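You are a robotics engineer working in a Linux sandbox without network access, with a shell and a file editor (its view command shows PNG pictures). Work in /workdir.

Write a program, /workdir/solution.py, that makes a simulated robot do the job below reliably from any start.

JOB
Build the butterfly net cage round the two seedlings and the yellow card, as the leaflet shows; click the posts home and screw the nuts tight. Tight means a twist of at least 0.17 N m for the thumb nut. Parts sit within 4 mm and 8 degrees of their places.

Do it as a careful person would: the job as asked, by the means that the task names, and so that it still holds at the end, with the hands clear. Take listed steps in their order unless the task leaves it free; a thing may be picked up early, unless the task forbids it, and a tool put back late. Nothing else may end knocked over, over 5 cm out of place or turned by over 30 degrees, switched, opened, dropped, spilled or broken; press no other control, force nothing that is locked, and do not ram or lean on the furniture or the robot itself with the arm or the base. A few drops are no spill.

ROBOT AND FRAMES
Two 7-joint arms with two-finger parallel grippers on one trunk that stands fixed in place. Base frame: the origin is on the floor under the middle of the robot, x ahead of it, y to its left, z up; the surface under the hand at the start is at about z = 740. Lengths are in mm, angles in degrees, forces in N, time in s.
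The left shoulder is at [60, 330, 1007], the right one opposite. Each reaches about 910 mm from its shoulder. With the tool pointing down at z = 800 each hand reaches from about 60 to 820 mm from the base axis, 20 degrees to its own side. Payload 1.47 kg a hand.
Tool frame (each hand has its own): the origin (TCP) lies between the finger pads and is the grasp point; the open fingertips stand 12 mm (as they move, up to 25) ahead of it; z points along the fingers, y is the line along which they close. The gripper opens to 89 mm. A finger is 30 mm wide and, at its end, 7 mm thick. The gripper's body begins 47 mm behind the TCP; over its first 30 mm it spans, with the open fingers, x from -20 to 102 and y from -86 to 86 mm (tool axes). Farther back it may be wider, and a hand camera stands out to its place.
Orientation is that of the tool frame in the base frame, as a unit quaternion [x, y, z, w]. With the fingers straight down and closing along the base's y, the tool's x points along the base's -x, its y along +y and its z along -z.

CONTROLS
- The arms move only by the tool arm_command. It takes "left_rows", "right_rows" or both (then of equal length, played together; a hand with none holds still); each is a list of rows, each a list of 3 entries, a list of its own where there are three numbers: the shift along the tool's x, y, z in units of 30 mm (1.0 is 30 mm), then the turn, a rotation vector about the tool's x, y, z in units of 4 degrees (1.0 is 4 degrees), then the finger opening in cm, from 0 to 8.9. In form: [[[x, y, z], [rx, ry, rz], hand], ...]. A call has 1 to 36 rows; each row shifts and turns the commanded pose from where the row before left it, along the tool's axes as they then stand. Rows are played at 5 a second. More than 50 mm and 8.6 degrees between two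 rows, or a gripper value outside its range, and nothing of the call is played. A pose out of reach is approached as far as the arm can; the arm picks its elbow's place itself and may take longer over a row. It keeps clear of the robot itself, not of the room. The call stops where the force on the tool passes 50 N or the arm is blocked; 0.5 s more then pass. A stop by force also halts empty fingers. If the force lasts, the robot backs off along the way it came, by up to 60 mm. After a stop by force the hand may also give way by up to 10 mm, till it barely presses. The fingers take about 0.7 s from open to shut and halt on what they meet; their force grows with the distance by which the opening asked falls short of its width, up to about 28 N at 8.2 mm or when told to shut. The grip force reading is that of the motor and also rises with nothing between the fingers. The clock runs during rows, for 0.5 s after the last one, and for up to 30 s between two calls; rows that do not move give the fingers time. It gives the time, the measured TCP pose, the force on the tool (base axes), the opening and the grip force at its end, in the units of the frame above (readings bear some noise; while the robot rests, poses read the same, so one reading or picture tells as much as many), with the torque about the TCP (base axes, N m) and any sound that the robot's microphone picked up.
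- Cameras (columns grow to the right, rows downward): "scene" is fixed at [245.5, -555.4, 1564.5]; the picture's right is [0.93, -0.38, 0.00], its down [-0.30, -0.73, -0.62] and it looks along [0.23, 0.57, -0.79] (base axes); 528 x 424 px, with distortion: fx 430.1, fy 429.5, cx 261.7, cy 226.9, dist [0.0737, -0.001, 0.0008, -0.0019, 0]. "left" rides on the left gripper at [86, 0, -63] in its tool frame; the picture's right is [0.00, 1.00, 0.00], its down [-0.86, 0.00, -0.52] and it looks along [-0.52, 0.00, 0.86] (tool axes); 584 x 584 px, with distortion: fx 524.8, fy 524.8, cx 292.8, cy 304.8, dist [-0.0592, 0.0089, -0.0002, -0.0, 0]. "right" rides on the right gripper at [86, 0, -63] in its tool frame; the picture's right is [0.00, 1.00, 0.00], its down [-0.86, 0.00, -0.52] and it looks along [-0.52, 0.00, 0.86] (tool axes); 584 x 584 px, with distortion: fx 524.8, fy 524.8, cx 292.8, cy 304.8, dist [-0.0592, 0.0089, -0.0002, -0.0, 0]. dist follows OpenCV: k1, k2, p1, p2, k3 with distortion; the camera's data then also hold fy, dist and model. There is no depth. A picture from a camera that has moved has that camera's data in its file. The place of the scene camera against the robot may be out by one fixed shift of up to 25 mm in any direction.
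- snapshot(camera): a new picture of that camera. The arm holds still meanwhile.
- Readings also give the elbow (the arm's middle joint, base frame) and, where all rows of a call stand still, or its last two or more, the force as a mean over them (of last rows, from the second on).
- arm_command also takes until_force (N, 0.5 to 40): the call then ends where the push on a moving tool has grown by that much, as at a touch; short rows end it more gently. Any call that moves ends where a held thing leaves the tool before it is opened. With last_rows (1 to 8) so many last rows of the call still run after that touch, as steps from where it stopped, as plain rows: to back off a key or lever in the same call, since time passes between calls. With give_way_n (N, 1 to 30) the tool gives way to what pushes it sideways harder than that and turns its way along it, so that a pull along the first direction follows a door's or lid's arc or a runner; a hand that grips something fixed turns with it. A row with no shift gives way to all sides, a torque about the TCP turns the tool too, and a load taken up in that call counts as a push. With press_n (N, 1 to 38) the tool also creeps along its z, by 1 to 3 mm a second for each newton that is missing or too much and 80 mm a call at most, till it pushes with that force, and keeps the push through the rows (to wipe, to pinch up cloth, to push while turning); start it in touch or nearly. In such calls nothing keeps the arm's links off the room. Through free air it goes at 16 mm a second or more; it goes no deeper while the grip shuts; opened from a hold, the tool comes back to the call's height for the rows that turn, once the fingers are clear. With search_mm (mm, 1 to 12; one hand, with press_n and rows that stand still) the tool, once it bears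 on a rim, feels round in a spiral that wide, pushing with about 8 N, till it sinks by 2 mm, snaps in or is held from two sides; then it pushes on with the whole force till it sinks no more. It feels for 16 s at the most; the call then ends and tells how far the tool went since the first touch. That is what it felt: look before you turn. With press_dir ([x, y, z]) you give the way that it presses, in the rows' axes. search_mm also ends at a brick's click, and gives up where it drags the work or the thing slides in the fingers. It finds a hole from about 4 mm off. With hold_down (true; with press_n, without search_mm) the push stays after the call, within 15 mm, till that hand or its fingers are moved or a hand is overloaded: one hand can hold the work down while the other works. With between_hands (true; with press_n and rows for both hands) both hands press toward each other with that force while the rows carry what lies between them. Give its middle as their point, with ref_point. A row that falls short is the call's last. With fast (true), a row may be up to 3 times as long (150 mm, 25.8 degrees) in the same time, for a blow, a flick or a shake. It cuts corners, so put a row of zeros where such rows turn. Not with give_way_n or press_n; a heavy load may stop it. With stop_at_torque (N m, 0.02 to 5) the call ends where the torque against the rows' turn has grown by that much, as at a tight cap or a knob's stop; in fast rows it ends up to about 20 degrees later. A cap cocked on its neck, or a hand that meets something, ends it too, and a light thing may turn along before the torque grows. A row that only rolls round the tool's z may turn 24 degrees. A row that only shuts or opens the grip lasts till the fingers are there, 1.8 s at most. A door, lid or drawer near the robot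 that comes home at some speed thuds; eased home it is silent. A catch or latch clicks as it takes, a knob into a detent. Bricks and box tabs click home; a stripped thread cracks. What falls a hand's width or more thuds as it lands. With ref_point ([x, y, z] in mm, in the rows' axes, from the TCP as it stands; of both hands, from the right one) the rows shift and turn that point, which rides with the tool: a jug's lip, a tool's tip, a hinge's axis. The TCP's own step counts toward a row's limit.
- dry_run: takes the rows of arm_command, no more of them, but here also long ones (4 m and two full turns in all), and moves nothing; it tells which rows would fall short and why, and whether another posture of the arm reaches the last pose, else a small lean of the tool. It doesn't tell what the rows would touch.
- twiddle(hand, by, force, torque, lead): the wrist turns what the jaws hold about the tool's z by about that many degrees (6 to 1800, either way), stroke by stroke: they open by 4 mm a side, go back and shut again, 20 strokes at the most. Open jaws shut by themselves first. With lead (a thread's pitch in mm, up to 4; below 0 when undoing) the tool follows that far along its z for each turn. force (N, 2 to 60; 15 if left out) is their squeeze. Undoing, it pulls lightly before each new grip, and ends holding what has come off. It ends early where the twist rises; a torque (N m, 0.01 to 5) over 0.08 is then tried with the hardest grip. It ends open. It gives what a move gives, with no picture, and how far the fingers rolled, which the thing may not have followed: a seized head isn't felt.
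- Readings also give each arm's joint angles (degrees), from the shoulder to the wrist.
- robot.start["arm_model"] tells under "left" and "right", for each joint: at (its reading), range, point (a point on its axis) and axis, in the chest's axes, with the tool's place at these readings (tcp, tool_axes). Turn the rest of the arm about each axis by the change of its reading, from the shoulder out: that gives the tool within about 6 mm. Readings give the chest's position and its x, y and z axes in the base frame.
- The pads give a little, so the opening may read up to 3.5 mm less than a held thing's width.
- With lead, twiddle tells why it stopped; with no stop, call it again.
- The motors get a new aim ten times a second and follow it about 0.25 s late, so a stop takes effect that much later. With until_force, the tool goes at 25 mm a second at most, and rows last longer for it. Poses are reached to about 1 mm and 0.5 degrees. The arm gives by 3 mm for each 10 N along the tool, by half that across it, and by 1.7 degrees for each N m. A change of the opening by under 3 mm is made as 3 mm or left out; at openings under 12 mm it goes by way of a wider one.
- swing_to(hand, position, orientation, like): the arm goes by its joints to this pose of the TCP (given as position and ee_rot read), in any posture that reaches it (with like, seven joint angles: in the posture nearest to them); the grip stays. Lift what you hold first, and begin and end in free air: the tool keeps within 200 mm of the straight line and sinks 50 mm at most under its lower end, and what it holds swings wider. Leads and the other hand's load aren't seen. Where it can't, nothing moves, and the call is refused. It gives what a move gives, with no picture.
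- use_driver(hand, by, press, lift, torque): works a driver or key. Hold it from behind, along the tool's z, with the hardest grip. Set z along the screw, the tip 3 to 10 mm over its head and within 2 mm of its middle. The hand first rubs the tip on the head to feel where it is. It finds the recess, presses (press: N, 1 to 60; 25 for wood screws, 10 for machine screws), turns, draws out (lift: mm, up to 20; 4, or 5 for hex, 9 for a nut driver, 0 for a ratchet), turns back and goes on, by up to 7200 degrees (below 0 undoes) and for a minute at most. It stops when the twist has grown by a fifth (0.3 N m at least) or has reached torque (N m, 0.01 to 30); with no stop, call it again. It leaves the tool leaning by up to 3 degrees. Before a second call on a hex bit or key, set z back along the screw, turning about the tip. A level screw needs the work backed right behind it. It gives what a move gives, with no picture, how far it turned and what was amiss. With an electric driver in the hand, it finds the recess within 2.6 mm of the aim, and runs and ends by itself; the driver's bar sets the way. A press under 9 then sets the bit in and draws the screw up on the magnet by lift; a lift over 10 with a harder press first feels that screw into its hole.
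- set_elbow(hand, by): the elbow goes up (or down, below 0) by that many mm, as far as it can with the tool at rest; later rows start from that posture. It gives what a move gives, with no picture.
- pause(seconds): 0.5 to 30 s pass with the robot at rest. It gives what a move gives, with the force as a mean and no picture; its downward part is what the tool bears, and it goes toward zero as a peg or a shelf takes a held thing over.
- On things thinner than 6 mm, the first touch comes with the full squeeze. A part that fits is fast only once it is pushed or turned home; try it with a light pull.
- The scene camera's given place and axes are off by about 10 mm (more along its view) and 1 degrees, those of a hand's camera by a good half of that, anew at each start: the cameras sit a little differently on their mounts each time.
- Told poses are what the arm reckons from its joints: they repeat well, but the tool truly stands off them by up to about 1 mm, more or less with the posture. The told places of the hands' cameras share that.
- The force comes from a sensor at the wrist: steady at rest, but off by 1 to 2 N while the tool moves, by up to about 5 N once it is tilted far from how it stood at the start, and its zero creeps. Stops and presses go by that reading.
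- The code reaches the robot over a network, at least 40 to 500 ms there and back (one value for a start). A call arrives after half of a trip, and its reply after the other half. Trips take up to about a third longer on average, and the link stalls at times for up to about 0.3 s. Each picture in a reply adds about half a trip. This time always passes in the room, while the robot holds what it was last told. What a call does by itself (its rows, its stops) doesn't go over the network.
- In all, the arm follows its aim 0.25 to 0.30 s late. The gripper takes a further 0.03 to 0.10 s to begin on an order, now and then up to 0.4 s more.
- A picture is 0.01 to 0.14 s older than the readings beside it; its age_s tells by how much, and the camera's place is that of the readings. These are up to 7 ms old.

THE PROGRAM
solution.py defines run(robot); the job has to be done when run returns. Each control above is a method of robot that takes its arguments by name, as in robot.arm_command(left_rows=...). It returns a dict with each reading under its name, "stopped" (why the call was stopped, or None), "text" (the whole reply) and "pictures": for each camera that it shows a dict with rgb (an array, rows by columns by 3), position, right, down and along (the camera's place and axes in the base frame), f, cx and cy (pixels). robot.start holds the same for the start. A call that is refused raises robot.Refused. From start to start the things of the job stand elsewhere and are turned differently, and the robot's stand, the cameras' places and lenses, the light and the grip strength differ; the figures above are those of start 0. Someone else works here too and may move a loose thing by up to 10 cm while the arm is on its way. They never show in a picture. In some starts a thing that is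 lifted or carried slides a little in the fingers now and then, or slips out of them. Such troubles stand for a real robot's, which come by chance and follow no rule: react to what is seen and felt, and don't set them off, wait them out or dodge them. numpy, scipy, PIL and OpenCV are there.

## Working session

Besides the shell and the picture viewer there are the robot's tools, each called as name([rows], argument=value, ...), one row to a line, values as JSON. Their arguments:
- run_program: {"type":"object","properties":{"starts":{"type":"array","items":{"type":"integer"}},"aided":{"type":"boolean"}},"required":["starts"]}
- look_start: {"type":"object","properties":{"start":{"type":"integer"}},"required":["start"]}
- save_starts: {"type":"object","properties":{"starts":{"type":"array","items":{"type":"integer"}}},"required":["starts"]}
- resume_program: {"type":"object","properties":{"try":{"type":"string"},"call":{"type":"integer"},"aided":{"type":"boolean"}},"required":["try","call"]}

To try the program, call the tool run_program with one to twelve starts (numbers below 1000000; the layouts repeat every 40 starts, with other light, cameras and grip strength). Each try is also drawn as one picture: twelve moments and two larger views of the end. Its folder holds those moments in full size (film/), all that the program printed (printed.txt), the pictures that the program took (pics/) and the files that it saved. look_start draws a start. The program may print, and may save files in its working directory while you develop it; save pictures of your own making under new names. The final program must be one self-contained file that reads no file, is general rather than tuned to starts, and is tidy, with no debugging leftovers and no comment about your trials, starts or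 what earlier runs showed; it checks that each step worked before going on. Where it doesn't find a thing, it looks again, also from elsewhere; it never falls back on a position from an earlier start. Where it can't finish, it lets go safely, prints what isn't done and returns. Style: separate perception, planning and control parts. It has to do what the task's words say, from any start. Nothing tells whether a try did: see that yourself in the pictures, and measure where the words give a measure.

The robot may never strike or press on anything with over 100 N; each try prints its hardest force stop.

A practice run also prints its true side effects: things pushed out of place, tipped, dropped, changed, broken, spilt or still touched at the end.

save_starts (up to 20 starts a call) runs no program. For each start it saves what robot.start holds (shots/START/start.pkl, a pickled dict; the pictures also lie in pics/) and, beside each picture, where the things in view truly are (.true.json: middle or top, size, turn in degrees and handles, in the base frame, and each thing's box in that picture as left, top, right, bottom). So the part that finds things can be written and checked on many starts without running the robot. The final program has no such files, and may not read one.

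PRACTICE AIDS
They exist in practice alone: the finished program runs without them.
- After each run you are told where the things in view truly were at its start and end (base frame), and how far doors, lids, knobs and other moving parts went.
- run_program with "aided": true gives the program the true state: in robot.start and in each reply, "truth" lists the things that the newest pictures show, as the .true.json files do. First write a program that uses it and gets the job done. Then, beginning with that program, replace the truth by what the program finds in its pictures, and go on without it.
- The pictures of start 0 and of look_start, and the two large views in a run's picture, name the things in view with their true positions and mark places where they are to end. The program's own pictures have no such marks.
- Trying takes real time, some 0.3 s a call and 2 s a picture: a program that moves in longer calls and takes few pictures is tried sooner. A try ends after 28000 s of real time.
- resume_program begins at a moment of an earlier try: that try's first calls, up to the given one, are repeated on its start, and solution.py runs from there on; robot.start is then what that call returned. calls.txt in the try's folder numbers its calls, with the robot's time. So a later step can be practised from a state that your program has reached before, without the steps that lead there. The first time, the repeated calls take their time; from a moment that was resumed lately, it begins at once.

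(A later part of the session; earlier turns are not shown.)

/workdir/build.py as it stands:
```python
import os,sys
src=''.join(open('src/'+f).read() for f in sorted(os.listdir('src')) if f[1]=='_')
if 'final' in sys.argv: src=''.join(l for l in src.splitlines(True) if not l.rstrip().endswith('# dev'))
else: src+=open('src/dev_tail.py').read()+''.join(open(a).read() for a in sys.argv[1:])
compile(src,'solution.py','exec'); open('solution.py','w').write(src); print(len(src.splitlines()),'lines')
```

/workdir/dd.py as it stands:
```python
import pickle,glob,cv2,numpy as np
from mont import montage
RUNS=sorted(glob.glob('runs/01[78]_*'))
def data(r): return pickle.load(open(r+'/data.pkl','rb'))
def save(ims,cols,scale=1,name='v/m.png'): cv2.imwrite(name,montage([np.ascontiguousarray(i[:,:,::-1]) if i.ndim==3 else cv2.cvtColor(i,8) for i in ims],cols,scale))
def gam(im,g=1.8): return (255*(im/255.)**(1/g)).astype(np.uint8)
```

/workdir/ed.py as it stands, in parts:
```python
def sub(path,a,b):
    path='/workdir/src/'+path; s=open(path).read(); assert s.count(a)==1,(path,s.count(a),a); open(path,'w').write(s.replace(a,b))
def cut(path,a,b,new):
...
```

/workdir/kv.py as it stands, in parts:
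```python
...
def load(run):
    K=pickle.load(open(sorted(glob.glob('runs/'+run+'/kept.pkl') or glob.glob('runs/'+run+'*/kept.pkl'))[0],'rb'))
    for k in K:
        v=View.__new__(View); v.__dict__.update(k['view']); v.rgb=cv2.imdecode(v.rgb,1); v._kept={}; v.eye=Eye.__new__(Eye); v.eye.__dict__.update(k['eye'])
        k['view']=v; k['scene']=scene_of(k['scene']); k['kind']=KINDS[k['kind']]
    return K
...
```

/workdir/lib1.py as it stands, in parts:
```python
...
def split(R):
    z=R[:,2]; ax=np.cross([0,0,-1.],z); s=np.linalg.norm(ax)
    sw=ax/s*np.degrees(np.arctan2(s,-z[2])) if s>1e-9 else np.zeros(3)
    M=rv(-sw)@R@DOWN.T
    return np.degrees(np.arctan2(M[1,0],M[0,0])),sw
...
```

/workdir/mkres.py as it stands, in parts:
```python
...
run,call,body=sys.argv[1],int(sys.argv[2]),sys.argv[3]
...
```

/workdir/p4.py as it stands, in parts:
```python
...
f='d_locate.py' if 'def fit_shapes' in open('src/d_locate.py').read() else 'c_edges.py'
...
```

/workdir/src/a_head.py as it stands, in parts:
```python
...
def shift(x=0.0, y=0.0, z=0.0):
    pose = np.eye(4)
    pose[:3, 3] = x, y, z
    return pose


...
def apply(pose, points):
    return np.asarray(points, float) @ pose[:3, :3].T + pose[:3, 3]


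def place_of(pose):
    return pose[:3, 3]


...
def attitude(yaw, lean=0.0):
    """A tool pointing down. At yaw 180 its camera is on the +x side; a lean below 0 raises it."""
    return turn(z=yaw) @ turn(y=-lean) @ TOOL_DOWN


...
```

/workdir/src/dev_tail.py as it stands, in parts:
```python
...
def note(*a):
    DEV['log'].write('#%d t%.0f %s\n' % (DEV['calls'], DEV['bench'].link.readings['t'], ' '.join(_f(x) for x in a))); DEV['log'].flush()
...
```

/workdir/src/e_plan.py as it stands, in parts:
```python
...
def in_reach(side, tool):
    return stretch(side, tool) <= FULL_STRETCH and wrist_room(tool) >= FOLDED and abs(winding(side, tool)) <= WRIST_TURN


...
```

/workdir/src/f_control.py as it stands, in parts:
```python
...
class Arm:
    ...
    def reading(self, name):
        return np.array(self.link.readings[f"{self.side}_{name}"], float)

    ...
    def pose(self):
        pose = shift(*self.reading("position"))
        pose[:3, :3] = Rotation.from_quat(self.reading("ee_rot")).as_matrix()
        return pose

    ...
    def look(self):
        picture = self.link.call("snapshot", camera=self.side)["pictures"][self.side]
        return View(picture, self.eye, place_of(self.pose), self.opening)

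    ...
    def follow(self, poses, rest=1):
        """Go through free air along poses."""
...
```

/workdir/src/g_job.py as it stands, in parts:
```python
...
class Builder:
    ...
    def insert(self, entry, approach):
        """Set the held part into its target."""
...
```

View /workdir/runs/053_start291/film.png

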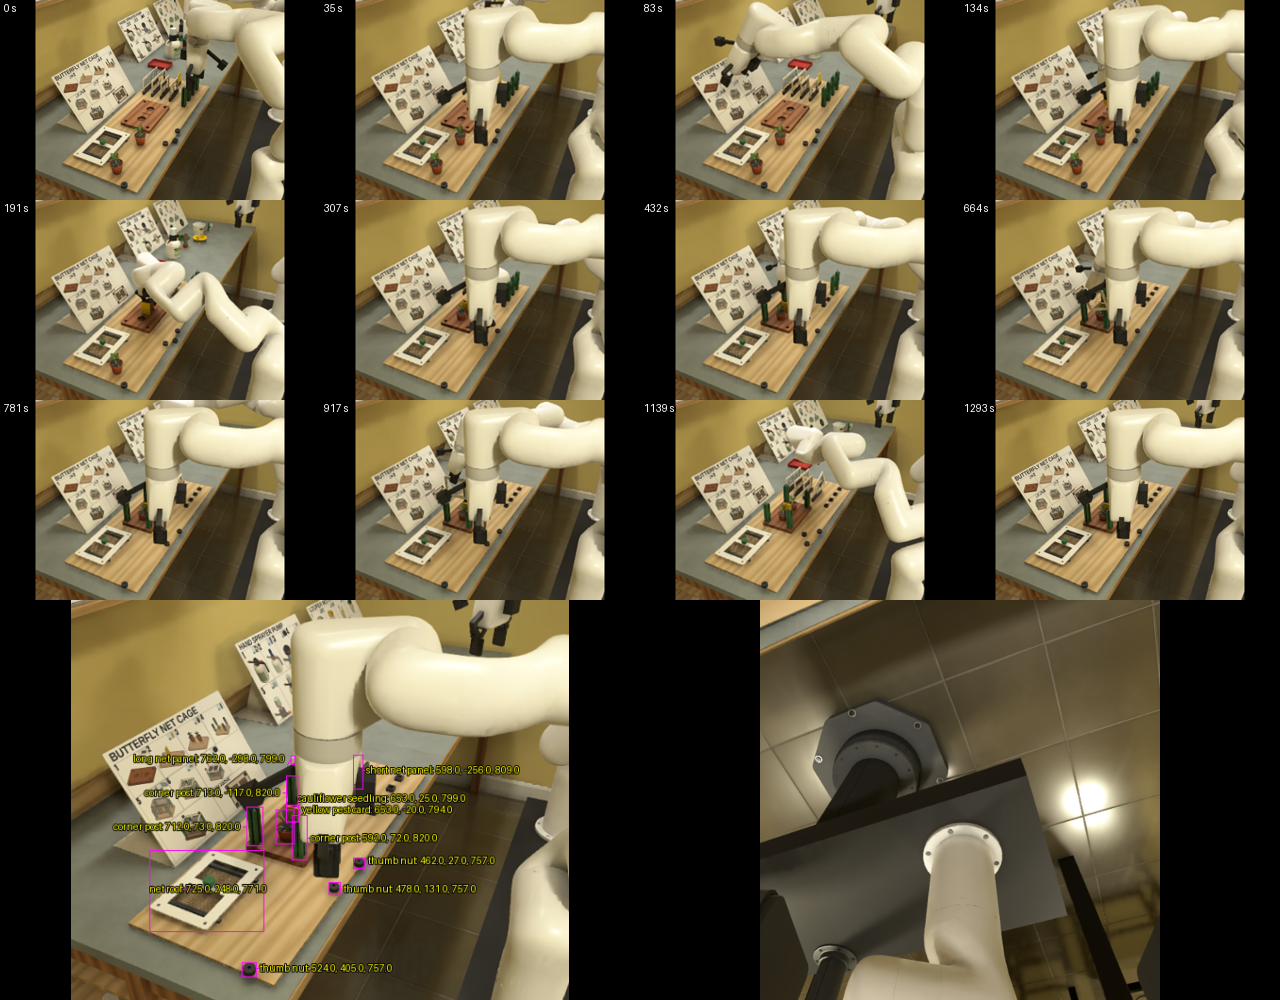

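```bash
cd /workdir && cat kv.py; cat mkres.py; ls runs/053_start291 runs/053_start291/pics | head -80; sed -n '1,24p' runs/053_start291/log.txt | cut -c1-200; grep -n "stopped\|force" runs/053_start291/calls.txt | head
```

```text
from pl import *
import pl
KINDS={k.name:k for k in NEEDED}
def scene_of(s):
    return Scene(rigid(s['base']),s['board'],[(KINDS[n].holder,p) for n,p in s['holders']],[Part(KINDS[n],p) for n,p in s['loose']],[(KINDS[n],p) for n,p in s['built']])
def load(run):
    K=pickle.load(open(sorted(glob.glob('runs/'+run+'/kept.pkl') or glob.glob('runs/'+run+'*/kept.pkl'))[0],'rb'))
    for k in K:
        v=View.__new__(View); v.__dict__.update(k['view']); v.rgb=cv2.imdecode(v.rgb,1); v._kept={}; v.eye=Eye.__new__(Eye); v.eye.__dict__.update(k['eye'])
        k['view']=v; k['scene']=scene_of(k['scene']); k['kind']=KINDS[k['kind']]
    return K
def shown(view,g=1.3,scale=1):
    im=cv2.resize(gam(view.rgb,g),None,fx=scale,fy=scale,interpolation=cv2.INTER_CUBIC); return mark(im,view,scale)
def mark(im,view,scale=1,good=(0,0,255)):
    k=0
    for T,seen in zip(LAST['traces'],LAST['seen']):
        m=LAST['misses'][k:k+len(T.points)]; k+=len(m)
        if T.view is view:
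            for p,e in zip(T.project(seen),m): cv2.circle(im,tuple(np.int32(((p+.5)*scale-.5)*16)),24,good if abs(e)<1.2 else (255,0,255) if e<90 else (255,0,0),-1,cv2.LINE_AA,4)
    return im
# python3 mkres.py RUN CALL body.py  -> solution.py that restores the state kept at CALL and runs body(bench, builder, K)
import sys,pickle,glob,base64,os,zlib
run,call,body=sys.argv[1],int(sys.argv[2]),sys.argv[3]
K=pickle.load(open(glob.glob('runs/'+run+'/kept.pkl')[0],'rb'))
k=[k for k in K if k['call']<=call][-1]; print(k['tag'],k['call'],k['kind'])
k=dict(k,view=None,truth=None,tool=k['view']['tool'])
tail='''
import base64,zlib
K=pickle.loads(zlib.decompress(base64.b64decode(%r)))
KINDS={k.name:k for k in NEEDED}
def restore(robot):
    start=dict(robot.start); start['pictures']={s:robot.snapshot(camera=s)['pictures'][s] for s in ('left','right')}
    class R:
        def __getattr__(self,n): return getattr(robot,n)
    r=R(); r.start=start
    bench=Bench(r); DEV['bench']=bench
    for s,a in bench.arms.items(): a.eye.__dict__.update(K['eyes'][s]); a.order=a.opening
    s=K['scene']
    bench.scene=Scene(rigid(s['base']),s['board'],[(KINDS[n].holder,p) for n,p in s['holders']],[Part(KINDS[n],p) for n,p in s['loose']],
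        [(KINDS[n],min(dict(LEAFLET)[KINDS[n]],key=lambda q:distance(p,q))) for n,p in s['built']])
    return bench,Builder(bench)
def run(robot):
    try: body(*restore(robot))
    except Exception:
        note(traceback.format_exc()); print(traceback.format_exc()[-700:])
    pickle.dump(DEV['kept'], open('kept.pkl', 'wb'))
'''%base64.b64encode(zlib.compress(pickle.dumps(k)))
open('/tmp/tail_res.py','w').write(tail)
os.system('python3 build.py /tmp/tail_res.py '+body)
runs/053_start291:
calls.txt
film
film.png
kept.pkl
log.txt
pics
printed.txt
solution.py

runs/053_start291/pics:
000_left.json
000_left.png
000_right.json
000_right.png
000_scene.json
000_scene.png
009_right.json
009_right.png
014_right.json
014_right.png
022_right.json
022_right.png
029_right.json
029_right.png
036_right.json
036_right.png
042_right.json
042_right.png
047_right.json
047_right.png
055_left.json
055_left.png
061_left.json
061_left.png
068_left.json
068_left.png
075_left.json
075_left.png
082_left.json
082_left.png
088_left.json
088_left.png
093_left.json
093_left.png
099_left.json
099_left.png
108_right.json
108_right.png
126_right.json
126_right.png
140_right.json
140_right.png
148_left.json
148_left.png
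162_left.json
162_left.png
180_left.json
180_left.png
186_left.json
186_left.png
201_left.json
201_left.png
218_left.json
218_left.png
226_right.json
226_right.png
232_right.json
232_right.png
250_right.json
250_right.png
265_left.json
265_left.png
288_left.json
288_left.png
309_left.json
309_left.png
317_right.json
317_right.png
337_right.json
#1 t4 swung [-18.3 -33.8  -1.4 117.1  -0.6  96.7   0.5]
#2 t7 swung [-24.6 -30.1  -3.1 114.6  -1.4  95.4  -7.6]
#24 t29 calibrated right 0.94 0.92 [663.9 -20.1 767.6] [-3.1  4.5 19.9]
#63 t71 calibrated left 1.00 0.91 [663.8 -20.1 767.7] [-0.1  2.4  2.5]
#84 t91 found roof [728.8 254.9 759.7] 0
#84 t91 found long panel [ 724.  -290.1  799.2] 0
#84 t91 found long panel [ 778.9 -290.2  799.2] 0
#84 t91 found short panel [ 614.  -255.1  799.2] 0
#84 t91 found short panel [ 669.  -255.1  799.2] 0
#84 t91 found yellow card [ 639.1 -384.9  788.7] 0
#84 t91 found corner post [ 529.5 -384.9  812.7] 0
#84 t91 found corner post [ 529.5 -320.1  812.7] 0
#84 t91 found corner post [ 529.4 -255.3  812.7] 0
#84 t91 found corner post [ 529.3 -190.2  812.7] 0
#84 t91 found seedling [588.9 170.3 775.7] 0
#84 t91 found seedling [588.9 356.3 775.7] 0
#84 t91 found thumb nut [524.2 407.3 758.7] 0
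#84 t91 found thumb nut [470.9  28.1 758.3] 3
#84 t91 found thumb nut [485.1 132.2 758.7] 0
#84 t91 found thumb nut [457.   87.7 750.7] 22
#86 t107 take yellow card right 0.40 [ 639.1 -384.9  810.6] 90.10 [ 0. -0.  0.]
#91 t114 examined yellow card [1.00 0.89/40] [-0.3  0.2  0. ] [0.  0.  0.1]
#101 t127 gripped 2.90 [ 0.9 -0.3  0.2] [-0.3 -0.3  0.2] [-20.  33.  17. 100. -12.  49.  92.]
#106 t134 held [0.91 0.70/19] [-0.  -0.1  0.1] [-0.1  0.1  0. ] 2.90
```

```bash
cd /workdir && cat pl.py | head -30; cat > t57.py <<'E'
from kv import *
K=load('053_start291')
ims=[]
for k in K:
    if k['call'] in (404,432,477,491,595,641):
        print(k['tag'],k['call'],k['kind'].name)
        ims.append(gam(k['view'].rgb,1.3))
save(ims,3)
E
python3 t57.py
```

```text
import pickle,glob,sys
src=''.join(open('src/'+f).read() for f in sorted(__import__('os').listdir('src')) if f[1]=='_')
DEBUG=False
exec(compile(src,'built','exec'))
from dd import *
np.set_printoptions(precision=2,suppress=True,linewidth=200)
def views(d):
    eyes={}
    for v in d['views']:
        if v['hand'] not in eyes: eyes[v['hand']]=Eye(v['pic'],v['tool'])
    out=[]
    for v in d['views']:
        w=View(v['pic'],eyes[v['hand']],v['tool'][:3,3],v['opening']); w.tag=v['tag']; w.hand=v['hand']; out.append(w)
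    return out
def draw(view,traces,miss=None,scale=2,crop=None,g=1.3):
    im=cv2.resize(gam(view.rgb,g),None,fx=scale,fy=scale,interpolation=cv2.INTER_CUBIC)
    for t in traces:
        m=np.abs(np.sum((t.found-t.pixels)*t.across,1))+99*(t.strength<EDGE_SLOPE)
        for p,e in zip(t.pixels,m): cv2.circle(im,tuple(np.int32(((p+.5)*scale-.5)*16)),int(16*1.2),(0,255,255) if e<1 else (255,0,255),-1,cv2.LINE_AA,4)
    if crop:
        c=np.clip(np.vstack([t.pixels for t in traces if len(t.pixels)] or [[292,292]]).mean(0),crop,584-crop); x,y=np.int32(c*scale); r=int(crop*scale); im=im[y-r:y+r,x-r:x+r]
    return im
def cviews(r):
    d=data(r); V=views(d); C=pickle.load(open('cals.pkl','rb'))
    for v in V: v.eye.mount,v.eye.white=C[r,v.hand]
    return d,V
def crop(v,p,mm=25,size=300,g=1.6):
    c=v.project(np.array(p,float)); z=apply(inverse(v.camera),p)[2]; s=size/(2*mm*524.8/z)
    M=np.array([[s,0,size/2-s*c[0]],[0,s,size/2-s*c[1]]]); return cv2.warpAffine(gam(v.rgb,g),M,(size,size),flags=cv2.INTER_CUBIC),M
def overlay(f,c,mm,size=330,g=1.4):
seated 404 corner post
hover 432 short panel
hover 477 short panel
hover 491 short panel
hover 595 short panel
hover 641 short panel
```

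View /workdir/v/m.png

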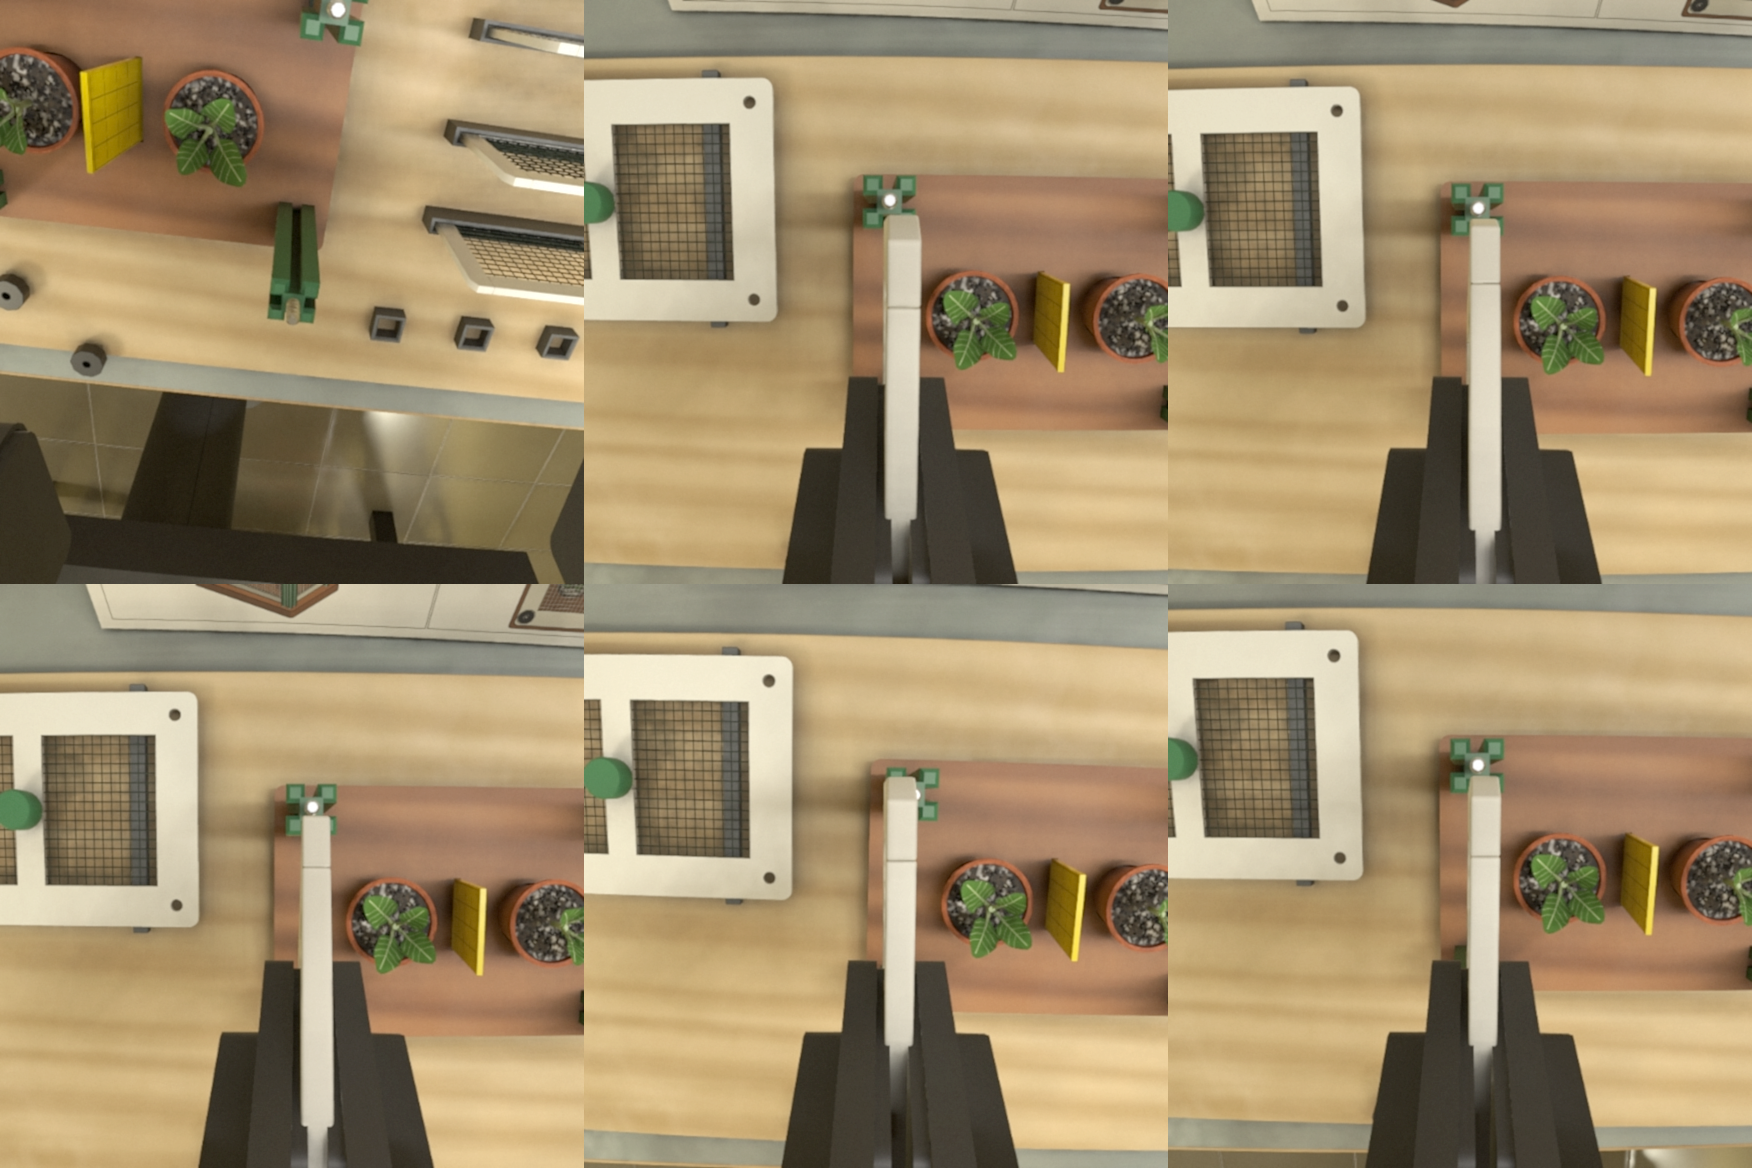

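```bash
cd /workdir && head -5 runs/053_start291/calls.txt | cut -c1-200; wc -l runs/053_start291/calls.txt; awk '$0 ~ /./' runs/053_start291/calls.txt | sed -n '425,545p' | cut -c1-170
```

```text
1 3.8 s swing_to
2 7.2 s swing_to
3 7.4 s dry_run
4 7.5 s dry_run
5 11.6 s arm_command
890 runs/053_start291/calls.txt
425 599.1 s arm_command
426 600.1 s arm_command
427 601.3 s arm_command
428 601.5 s dry_run
429 602.5 s arm_command
430 609.0 s arm_command
431 610.0 s arm_command
432 610.1 s snapshot
433 611.6 s arm_command
434 614.3 s arm_command
435 615.3 s arm_command
436 616.4 s arm_command
437 617.4 s arm_command
438 618.4 s arm_command
439 619.5 s arm_command
440 620.5 s arm_command
441 621.5 s arm_command
442 622.6 s arm_command
443 623.6 s arm_command
444 624.7 s arm_command
445 627.4 s arm_command
446 628.4 s arm_command
447 629.5 s arm_command
448 630.5 s arm_command
449 631.5 s arm_command
450 632.7 s arm_command
451 633.7 s arm_command
452 636.5 s arm_command
453 637.7 s arm_command
454 638.7 s arm_command
455 639.8 s arm_command
456 640.8 s arm_command
457 641.8 s arm_command
458 642.9 s arm_command
459 645.8 s arm_command
460 646.8 s arm_command
461 647.9 s arm_command
462 648.9 s arm_command
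463 649.9 s arm_command
464 651.0 s arm_command
465 652.0 s arm_command
466 655.0 s arm_command
467 656.4 s arm_command
468 658.0 s arm_command
469 659.4 s arm_command
470 661.1 s arm_command
471 662.3 s arm_command
472 663.9 s arm_command
473 664.1 s dry_run
474 665.7 s arm_command
475 667.7 s arm_command
476 668.8 s arm_command
477 668.9 s snapshot
478 670.3 s arm_command
479 673.0 s arm_command
480 676.3 s arm_command
481 678.4 s arm_command
482 680.1 s arm_command
483 681.2 s arm_command
484 682.9 s arm_command
485 684.0 s arm_command
486 685.7 s arm_command
487 685.8 s dry_run
488 686.9 s arm_command
489 688.1 s arm_command
490 689.1 s arm_command
491 689.2 s snapshot
492 690.6 s arm_command
493 693.0 s arm_command
494 694.1 s arm_command
495 695.2 s arm_command
496 696.2 s arm_command
497 697.3 s arm_command
498 698.3 s arm_command
499 699.4 s arm_command
500 700.4 s arm_command
501 701.5 s arm_command
502 702.5 s arm_command
503 703.5 s arm_command
504 707.0 s arm_command
505 709.1 s arm_command
506 710.8 s arm_command
507 712.0 s arm_command
508 713.7 s arm_command
509 714.5 s arm_command
510 716.1 s arm_command
511 716.2 s dry_run
512 717.4 s arm_command
513 723.9 s arm_command
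514 724.9 s arm_command
515 725.0 s snapshot
516 726.2 s arm_command
517 728.3 s arm_command
518 729.3 s arm_command
519 730.3 s arm_command
520 731.4 s arm_command
521 732.4 s arm_command
522 733.5 s arm_command
523 734.5 s arm_command
524 735.6 s arm_command
525 736.6 s arm_command
526 737.7 s arm_command
527 738.8 s arm_command
528 742.2 s arm_command
529 743.9 s arm_command
530 745.1 s arm_command
531 746.8 s arm_command
532 753.6 s arm_command
533 754.9 s dry_run
534 755.1 s dry_run
535 755.2 s dry_run
536 761.5 s arm_command
537 763.3 s arm_command
538 765.0 s arm_command
539 765.1 s snapshot
540 765.3 s dry_run
541 765.5 s dry_run
542 773.2 s arm_command
543 774.2 s arm_command
544 774.3 s snapshot
545 774.5 s dry_run
```

```bash
cd /workdir && cat > x_b3.py <<'E'
def body(bench, builder):
    import json
    link=bench.link
    def truth(tag):
        r=link.call('snapshot',camera='scene')
        for t in r.get('truth',[]):
            if 'panel' in t['name'] or 'post' in t['name'] or 'base' in t['name'] or 'board' in t['name']: note(tag, json.dumps({k:v for k,v in t.items() if k not in ('box','handles')})[:220])
    truth('a')
    R=bench.arms['right']; L=bench.arms['left']
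    note(R.pose.round(3).tolist(), R.reading('joint angles'), R.reading('force'), R.reading('moment').round(2).tolist())
    target=np.array([653,73,880.])
    for yaw,lean,away in ((110,-60,260),(150,-70,250)):
        like=attitude(yaw+0,lean)
        tool=shift(*(target-apply(like@L.eye.mount,[0,0,away])))@like
        note(place_of(tool), in_reach('left',tool))
        try:
            L.follow([tool]); L.look()
        except Mishap as m: note(m)
    truth('b')
E
python3 mkres.py 053_start291 472 x_b3.py; python3 - <<'E'
exec(open('/workdir/pl.py').read().split('from dd')[0].replace("'src","'/workdir/src"))
for yaw in range(0,360,30):
    like=attitude(yaw,-60)
    m=np.eye(4); cam=shift(86,0,-63); d=np.array([-.52,0,.86])
    target=np.array([653,73,880.])
    p=target-like[:3,:3]@(np.array([86,0,-63])+260*d)
    t=shift(*p)@like
    print(yaw,p.round(),in_reach('left',t),(like[:3,:3]@d).round(2))
E
```

```text
2579 lines
hover 432 short panel
0 [ 767.   73. 1003.] False [-0.48  0.   -0.88]
30 [ 752.  130. 1003.] False [-0.42 -0.24 -0.88]
60 [ 710.  172. 1003.] False [-0.24 -0.42 -0.88]
90 [ 653.  187. 1003.] True [-0.   -0.48 -0.88]
120 [ 596.  172. 1003.] True [ 0.24 -0.42 -0.88]
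150 [ 554.  130. 1003.] True [ 0.42 -0.24 -0.88]
180 [ 539.   73. 1003.] True [ 0.48 -0.   -0.88]
210 [ 554.   16. 1003.] True [ 0.42  0.24 -0.88]
240 [ 596.  -26. 1003.] True [ 0.24  0.42 -0.88]
270 [ 653.  -41. 1003.] False [ 0.    0.48 -0.88]
300 [ 710.  -26. 1003.] False [-0.24  0.42 -0.88]
330 [ 752.   16. 1003.] False [-0.42  0.24 -0.88]
```

```bash
cd /workdir && sed -i 's/for yaw,lean,away in .*/for yaw,lean,away in ((245,10,260),(250,25,260)):/' x_b3.py && python3 mkres.py 053_start291 472 x_b3.py
```

```text
2579 lines
hover 432 short panel
```

resume_program(try="053_start291", call=472, aided=true)

```text
start 291: the program ran to its end; ended at 670 s after 8 calls; force stops 1, the hardest at 50 N; side effects: cage wall3 is still touched; picture: runs/054_start291/film.png
truly, at the start (base frame, mm): yellow pest card middle [639.0, -385.0, 789.0], turned -90.0 degrees; cauliflower seedling middle [589.0, 170.0, 794.0], turned -90.0 degrees; cauliflower seedling middle [589.0, 356.0, 794.0], turned -33.0 degrees; long net panel middle [779.0, -290.0, 799.0], turned -90.0 degrees; long net panel middle [724.0, -290.0, 799.0], turned -90.0 degrees; short net panel middle [669.0, -255.0, 799.0], turned -90.0 degrees; short net panel middle [614.0, -255.0, 799.0], turned -90.0 degrees; net roof middle [729.0, 255.0, 771.0], turned -90.0 degrees; corner post middle [529.0, -190.0, 814.0], turned -90.0 degrees; corner post middle [529.0, -255.0, 814.0], turned -90.0 degrees; corner post middle [529.0, -320.0, 814.0], turned -90.0 degrees; corner post middle [529.0, -385.0, 814.0], turned -90.0 degrees; thumb nut middle [457.0, 87.0, 750.0], turned 82.0 degrees; thumb nut middle [485.0, 132.0, 757.0], turned -177.0 degrees; thumb nut middle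 [471.0, 28.0, 757.0], turned 153.0 degrees; thumb nut middle [524.0, 407.0, 757.0], turned 169.0 degrees
truly, at the end (base frame, mm): yellow pest card middle [667.0, -15.0, 794.0], turned 0.0 degrees; cauliflower seedling middle [666.0, -65.0, 799.0], turned -151.0 degrees; cauliflower seedling middle [667.0, 29.0, 799.0], turned 27.0 degrees; long net panel middle [779.0, -290.0, 799.0], turned -90.0 degrees; long net panel middle [724.0, -290.0, 799.0], turned -90.0 degrees; short net panel middle [669.0, -255.0, 799.0], turned -90.0 degrees; short net panel middle [654.0, 82.0, 907.0], turned -180.0 degrees; net roof middle [730.0, 255.0, 771.0], turned -90.0 degrees; corner post middle [727.0, 77.0, 820.0], turned 0.0 degrees; corner post middle [726.0, -113.0, 820.0], turned 180.0 degrees; corner post middle [606.0, -113.0, 820.0], turned -90.0 degrees; corner post middle [607.0, 77.0, 820.0], turned 90.0 degrees; thumb nut middle [525.0, 80.0, 757.0], turned 168.0 degrees; thumb nut middle [486.0, 132.0, 757.0], turned -177.0 degrees; thumb nut middle [472.0, 28.0, 757.0], turned 153.0 degrees; thumb nut middle [525.0, 407.0, 757.0], turned 169.0 degrees
```

```bash
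cd /workdir && cat runs/054_start291/log.txt | cut -c1-330; ls runs/054_start291/pics | tail; python3 - <<'E'
import sys; sys.path.insert(0,'/workdir')
from kv import *
fs=sorted(glob.glob('runs/054_start291/pics/*.png'))
fs=[f for f in fs if int(f.split('/')[-1][:3])>0]
print(fs[-6:])
save([cv2.resize(cv2.imread(f),None,fx=1.5,fy=1.5,interpolation=cv2.INTER_CUBIC)[:,:,::-1] for f in fs if 'left' in f][-2:],2)
E
```

```text
#1 t664 a {"name": "short net panel", "centre": [655.0, 82.0, 907.0], "size": [108.0, 4.0, 99.0], "yaw": -180.0, "tilt": 19, "foot_top_z": [842.0, 971.0]}
#1 t664 a {"name": "corner post", "centre": [727.0, 77.0, 820.0], "size": [22.0, 22.0, 127.0], "yaw": 0.0, "tilt": 0, "foot_top_z": [756.0, 883.0]}
#1 t664 a {"name": "corner post", "centre": [726.0, -113.0, 820.0], "size": [22.0, 22.0, 127.0], "yaw": 180.0, "tilt": 0, "foot_top_z": [756.0, 884.0]}
#1 t664 a {"name": "corner post", "centre": [607.0, 77.0, 819.0], "size": [22.0, 22.0, 127.0], "yaw": 90.0, "tilt": 0, "foot_top_z": [756.0, 883.0]}
#1 t664 a {"name": "cage base", "centre": [667.0, -18.0, 759.0], "size": [230.0, 160.0, 18.0], "yaw": -90.0, "tilt": 0, "foot_top_z": [750.0, 768.0]}
#1 t664 a {"name": "cage board", "centre": [645.0, -20.0, 756.0], "size": [860.0, 350.0, 32.0], "yaw": -90.0, "tilt": 0, "foot_top_z": [740.0, 772.0]}
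#1 t664 [[0.931, -0.001, 0.365, 670.8], [-0.003, -1.0, 0.004, 81.7], [0.365, -0.004, -0.931, 939.1], [0.0, 0.0, 0.0, 1.0]] [ 26.5  45.5  18.6  63.1 -30.8  58.6  50.9] [1.1 0.2 2.7] [0.06, 0.02, 0.0]
#1 t664 [ 689.1  145.3 1026.1] False
#3 t668 [ 694.7  181.1 1000.2] True
#6 t669 b {"name": "long net panel", "centre": [779.0, -290.0, 799.0], "size": [178.0, 4.0, 99.0], "yaw": -90.0, "tilt": 0, "foot_top_z": [750.0, 849.0]}
#6 t669 b {"name": "long net panel", "centre": [724.0, -290.0, 799.0], "size": [178.0, 4.0, 99.0], "yaw": -90.0, "tilt": 0, "foot_top_z": [750.0, 849.0]}
#6 t669 b {"name": "short net panel", "centre": [669.0, -255.0, 799.0], "size": [108.0, 4.0, 99.0], "yaw": -90.0, "tilt": 0, "foot_top_z": [750.0, 849.0]}
#6 t669 b {"name": "short net panel", "centre": [654.0, 82.0, 907.0], "size": [108.0, 4.0, 99.0], "yaw": -180.0, "tilt": 20, "foot_top_z": [842.0, 972.0]}
#6 t669 b {"name": "corner post", "centre": [727.0, 77.0, 820.0], "size": [22.0, 22.0, 127.0], "yaw": 0.0, "tilt": 0, "foot_top_z": [756.0, 883.0]}
#6 t669 b {"name": "corner post", "centre": [726.0, -113.0, 820.0], "size": [22.0, 22.0, 127.0], "yaw": 180.0, "tilt": 0, "foot_top_z": [756.0, 883.0]}
#6 t669 b {"name": "corner post", "centre": [606.0, -113.0, 820.0], "size": [22.0, 22.0, 127.0], "yaw": -90.0, "tilt": 0, "foot_top_z": [756.0, 883.0]}
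#6 t669 b {"name": "corner post", "centre": [607.0, 77.0, 820.0], "size": [22.0, 22.0, 127.0], "yaw": 90.0, "tilt": 0, "foot_top_z": [756.0, 883.0]}
523_right.json
523_right.png
524_scene.json
524_scene.png
526_left.json
526_left.png
528_left.json
528_left.png
529_scene.json
529_scene.png
['runs/054_start291/pics/522_left.png', 'runs/054_start291/pics/523_right.png', 'runs/054_start291/pics/524_scene.png', 'runs/054_start291/pics/526_left.png', 'runs/054_start291/pics/528_left.png', 'runs/054_start291/pics/529_scene.png']
```

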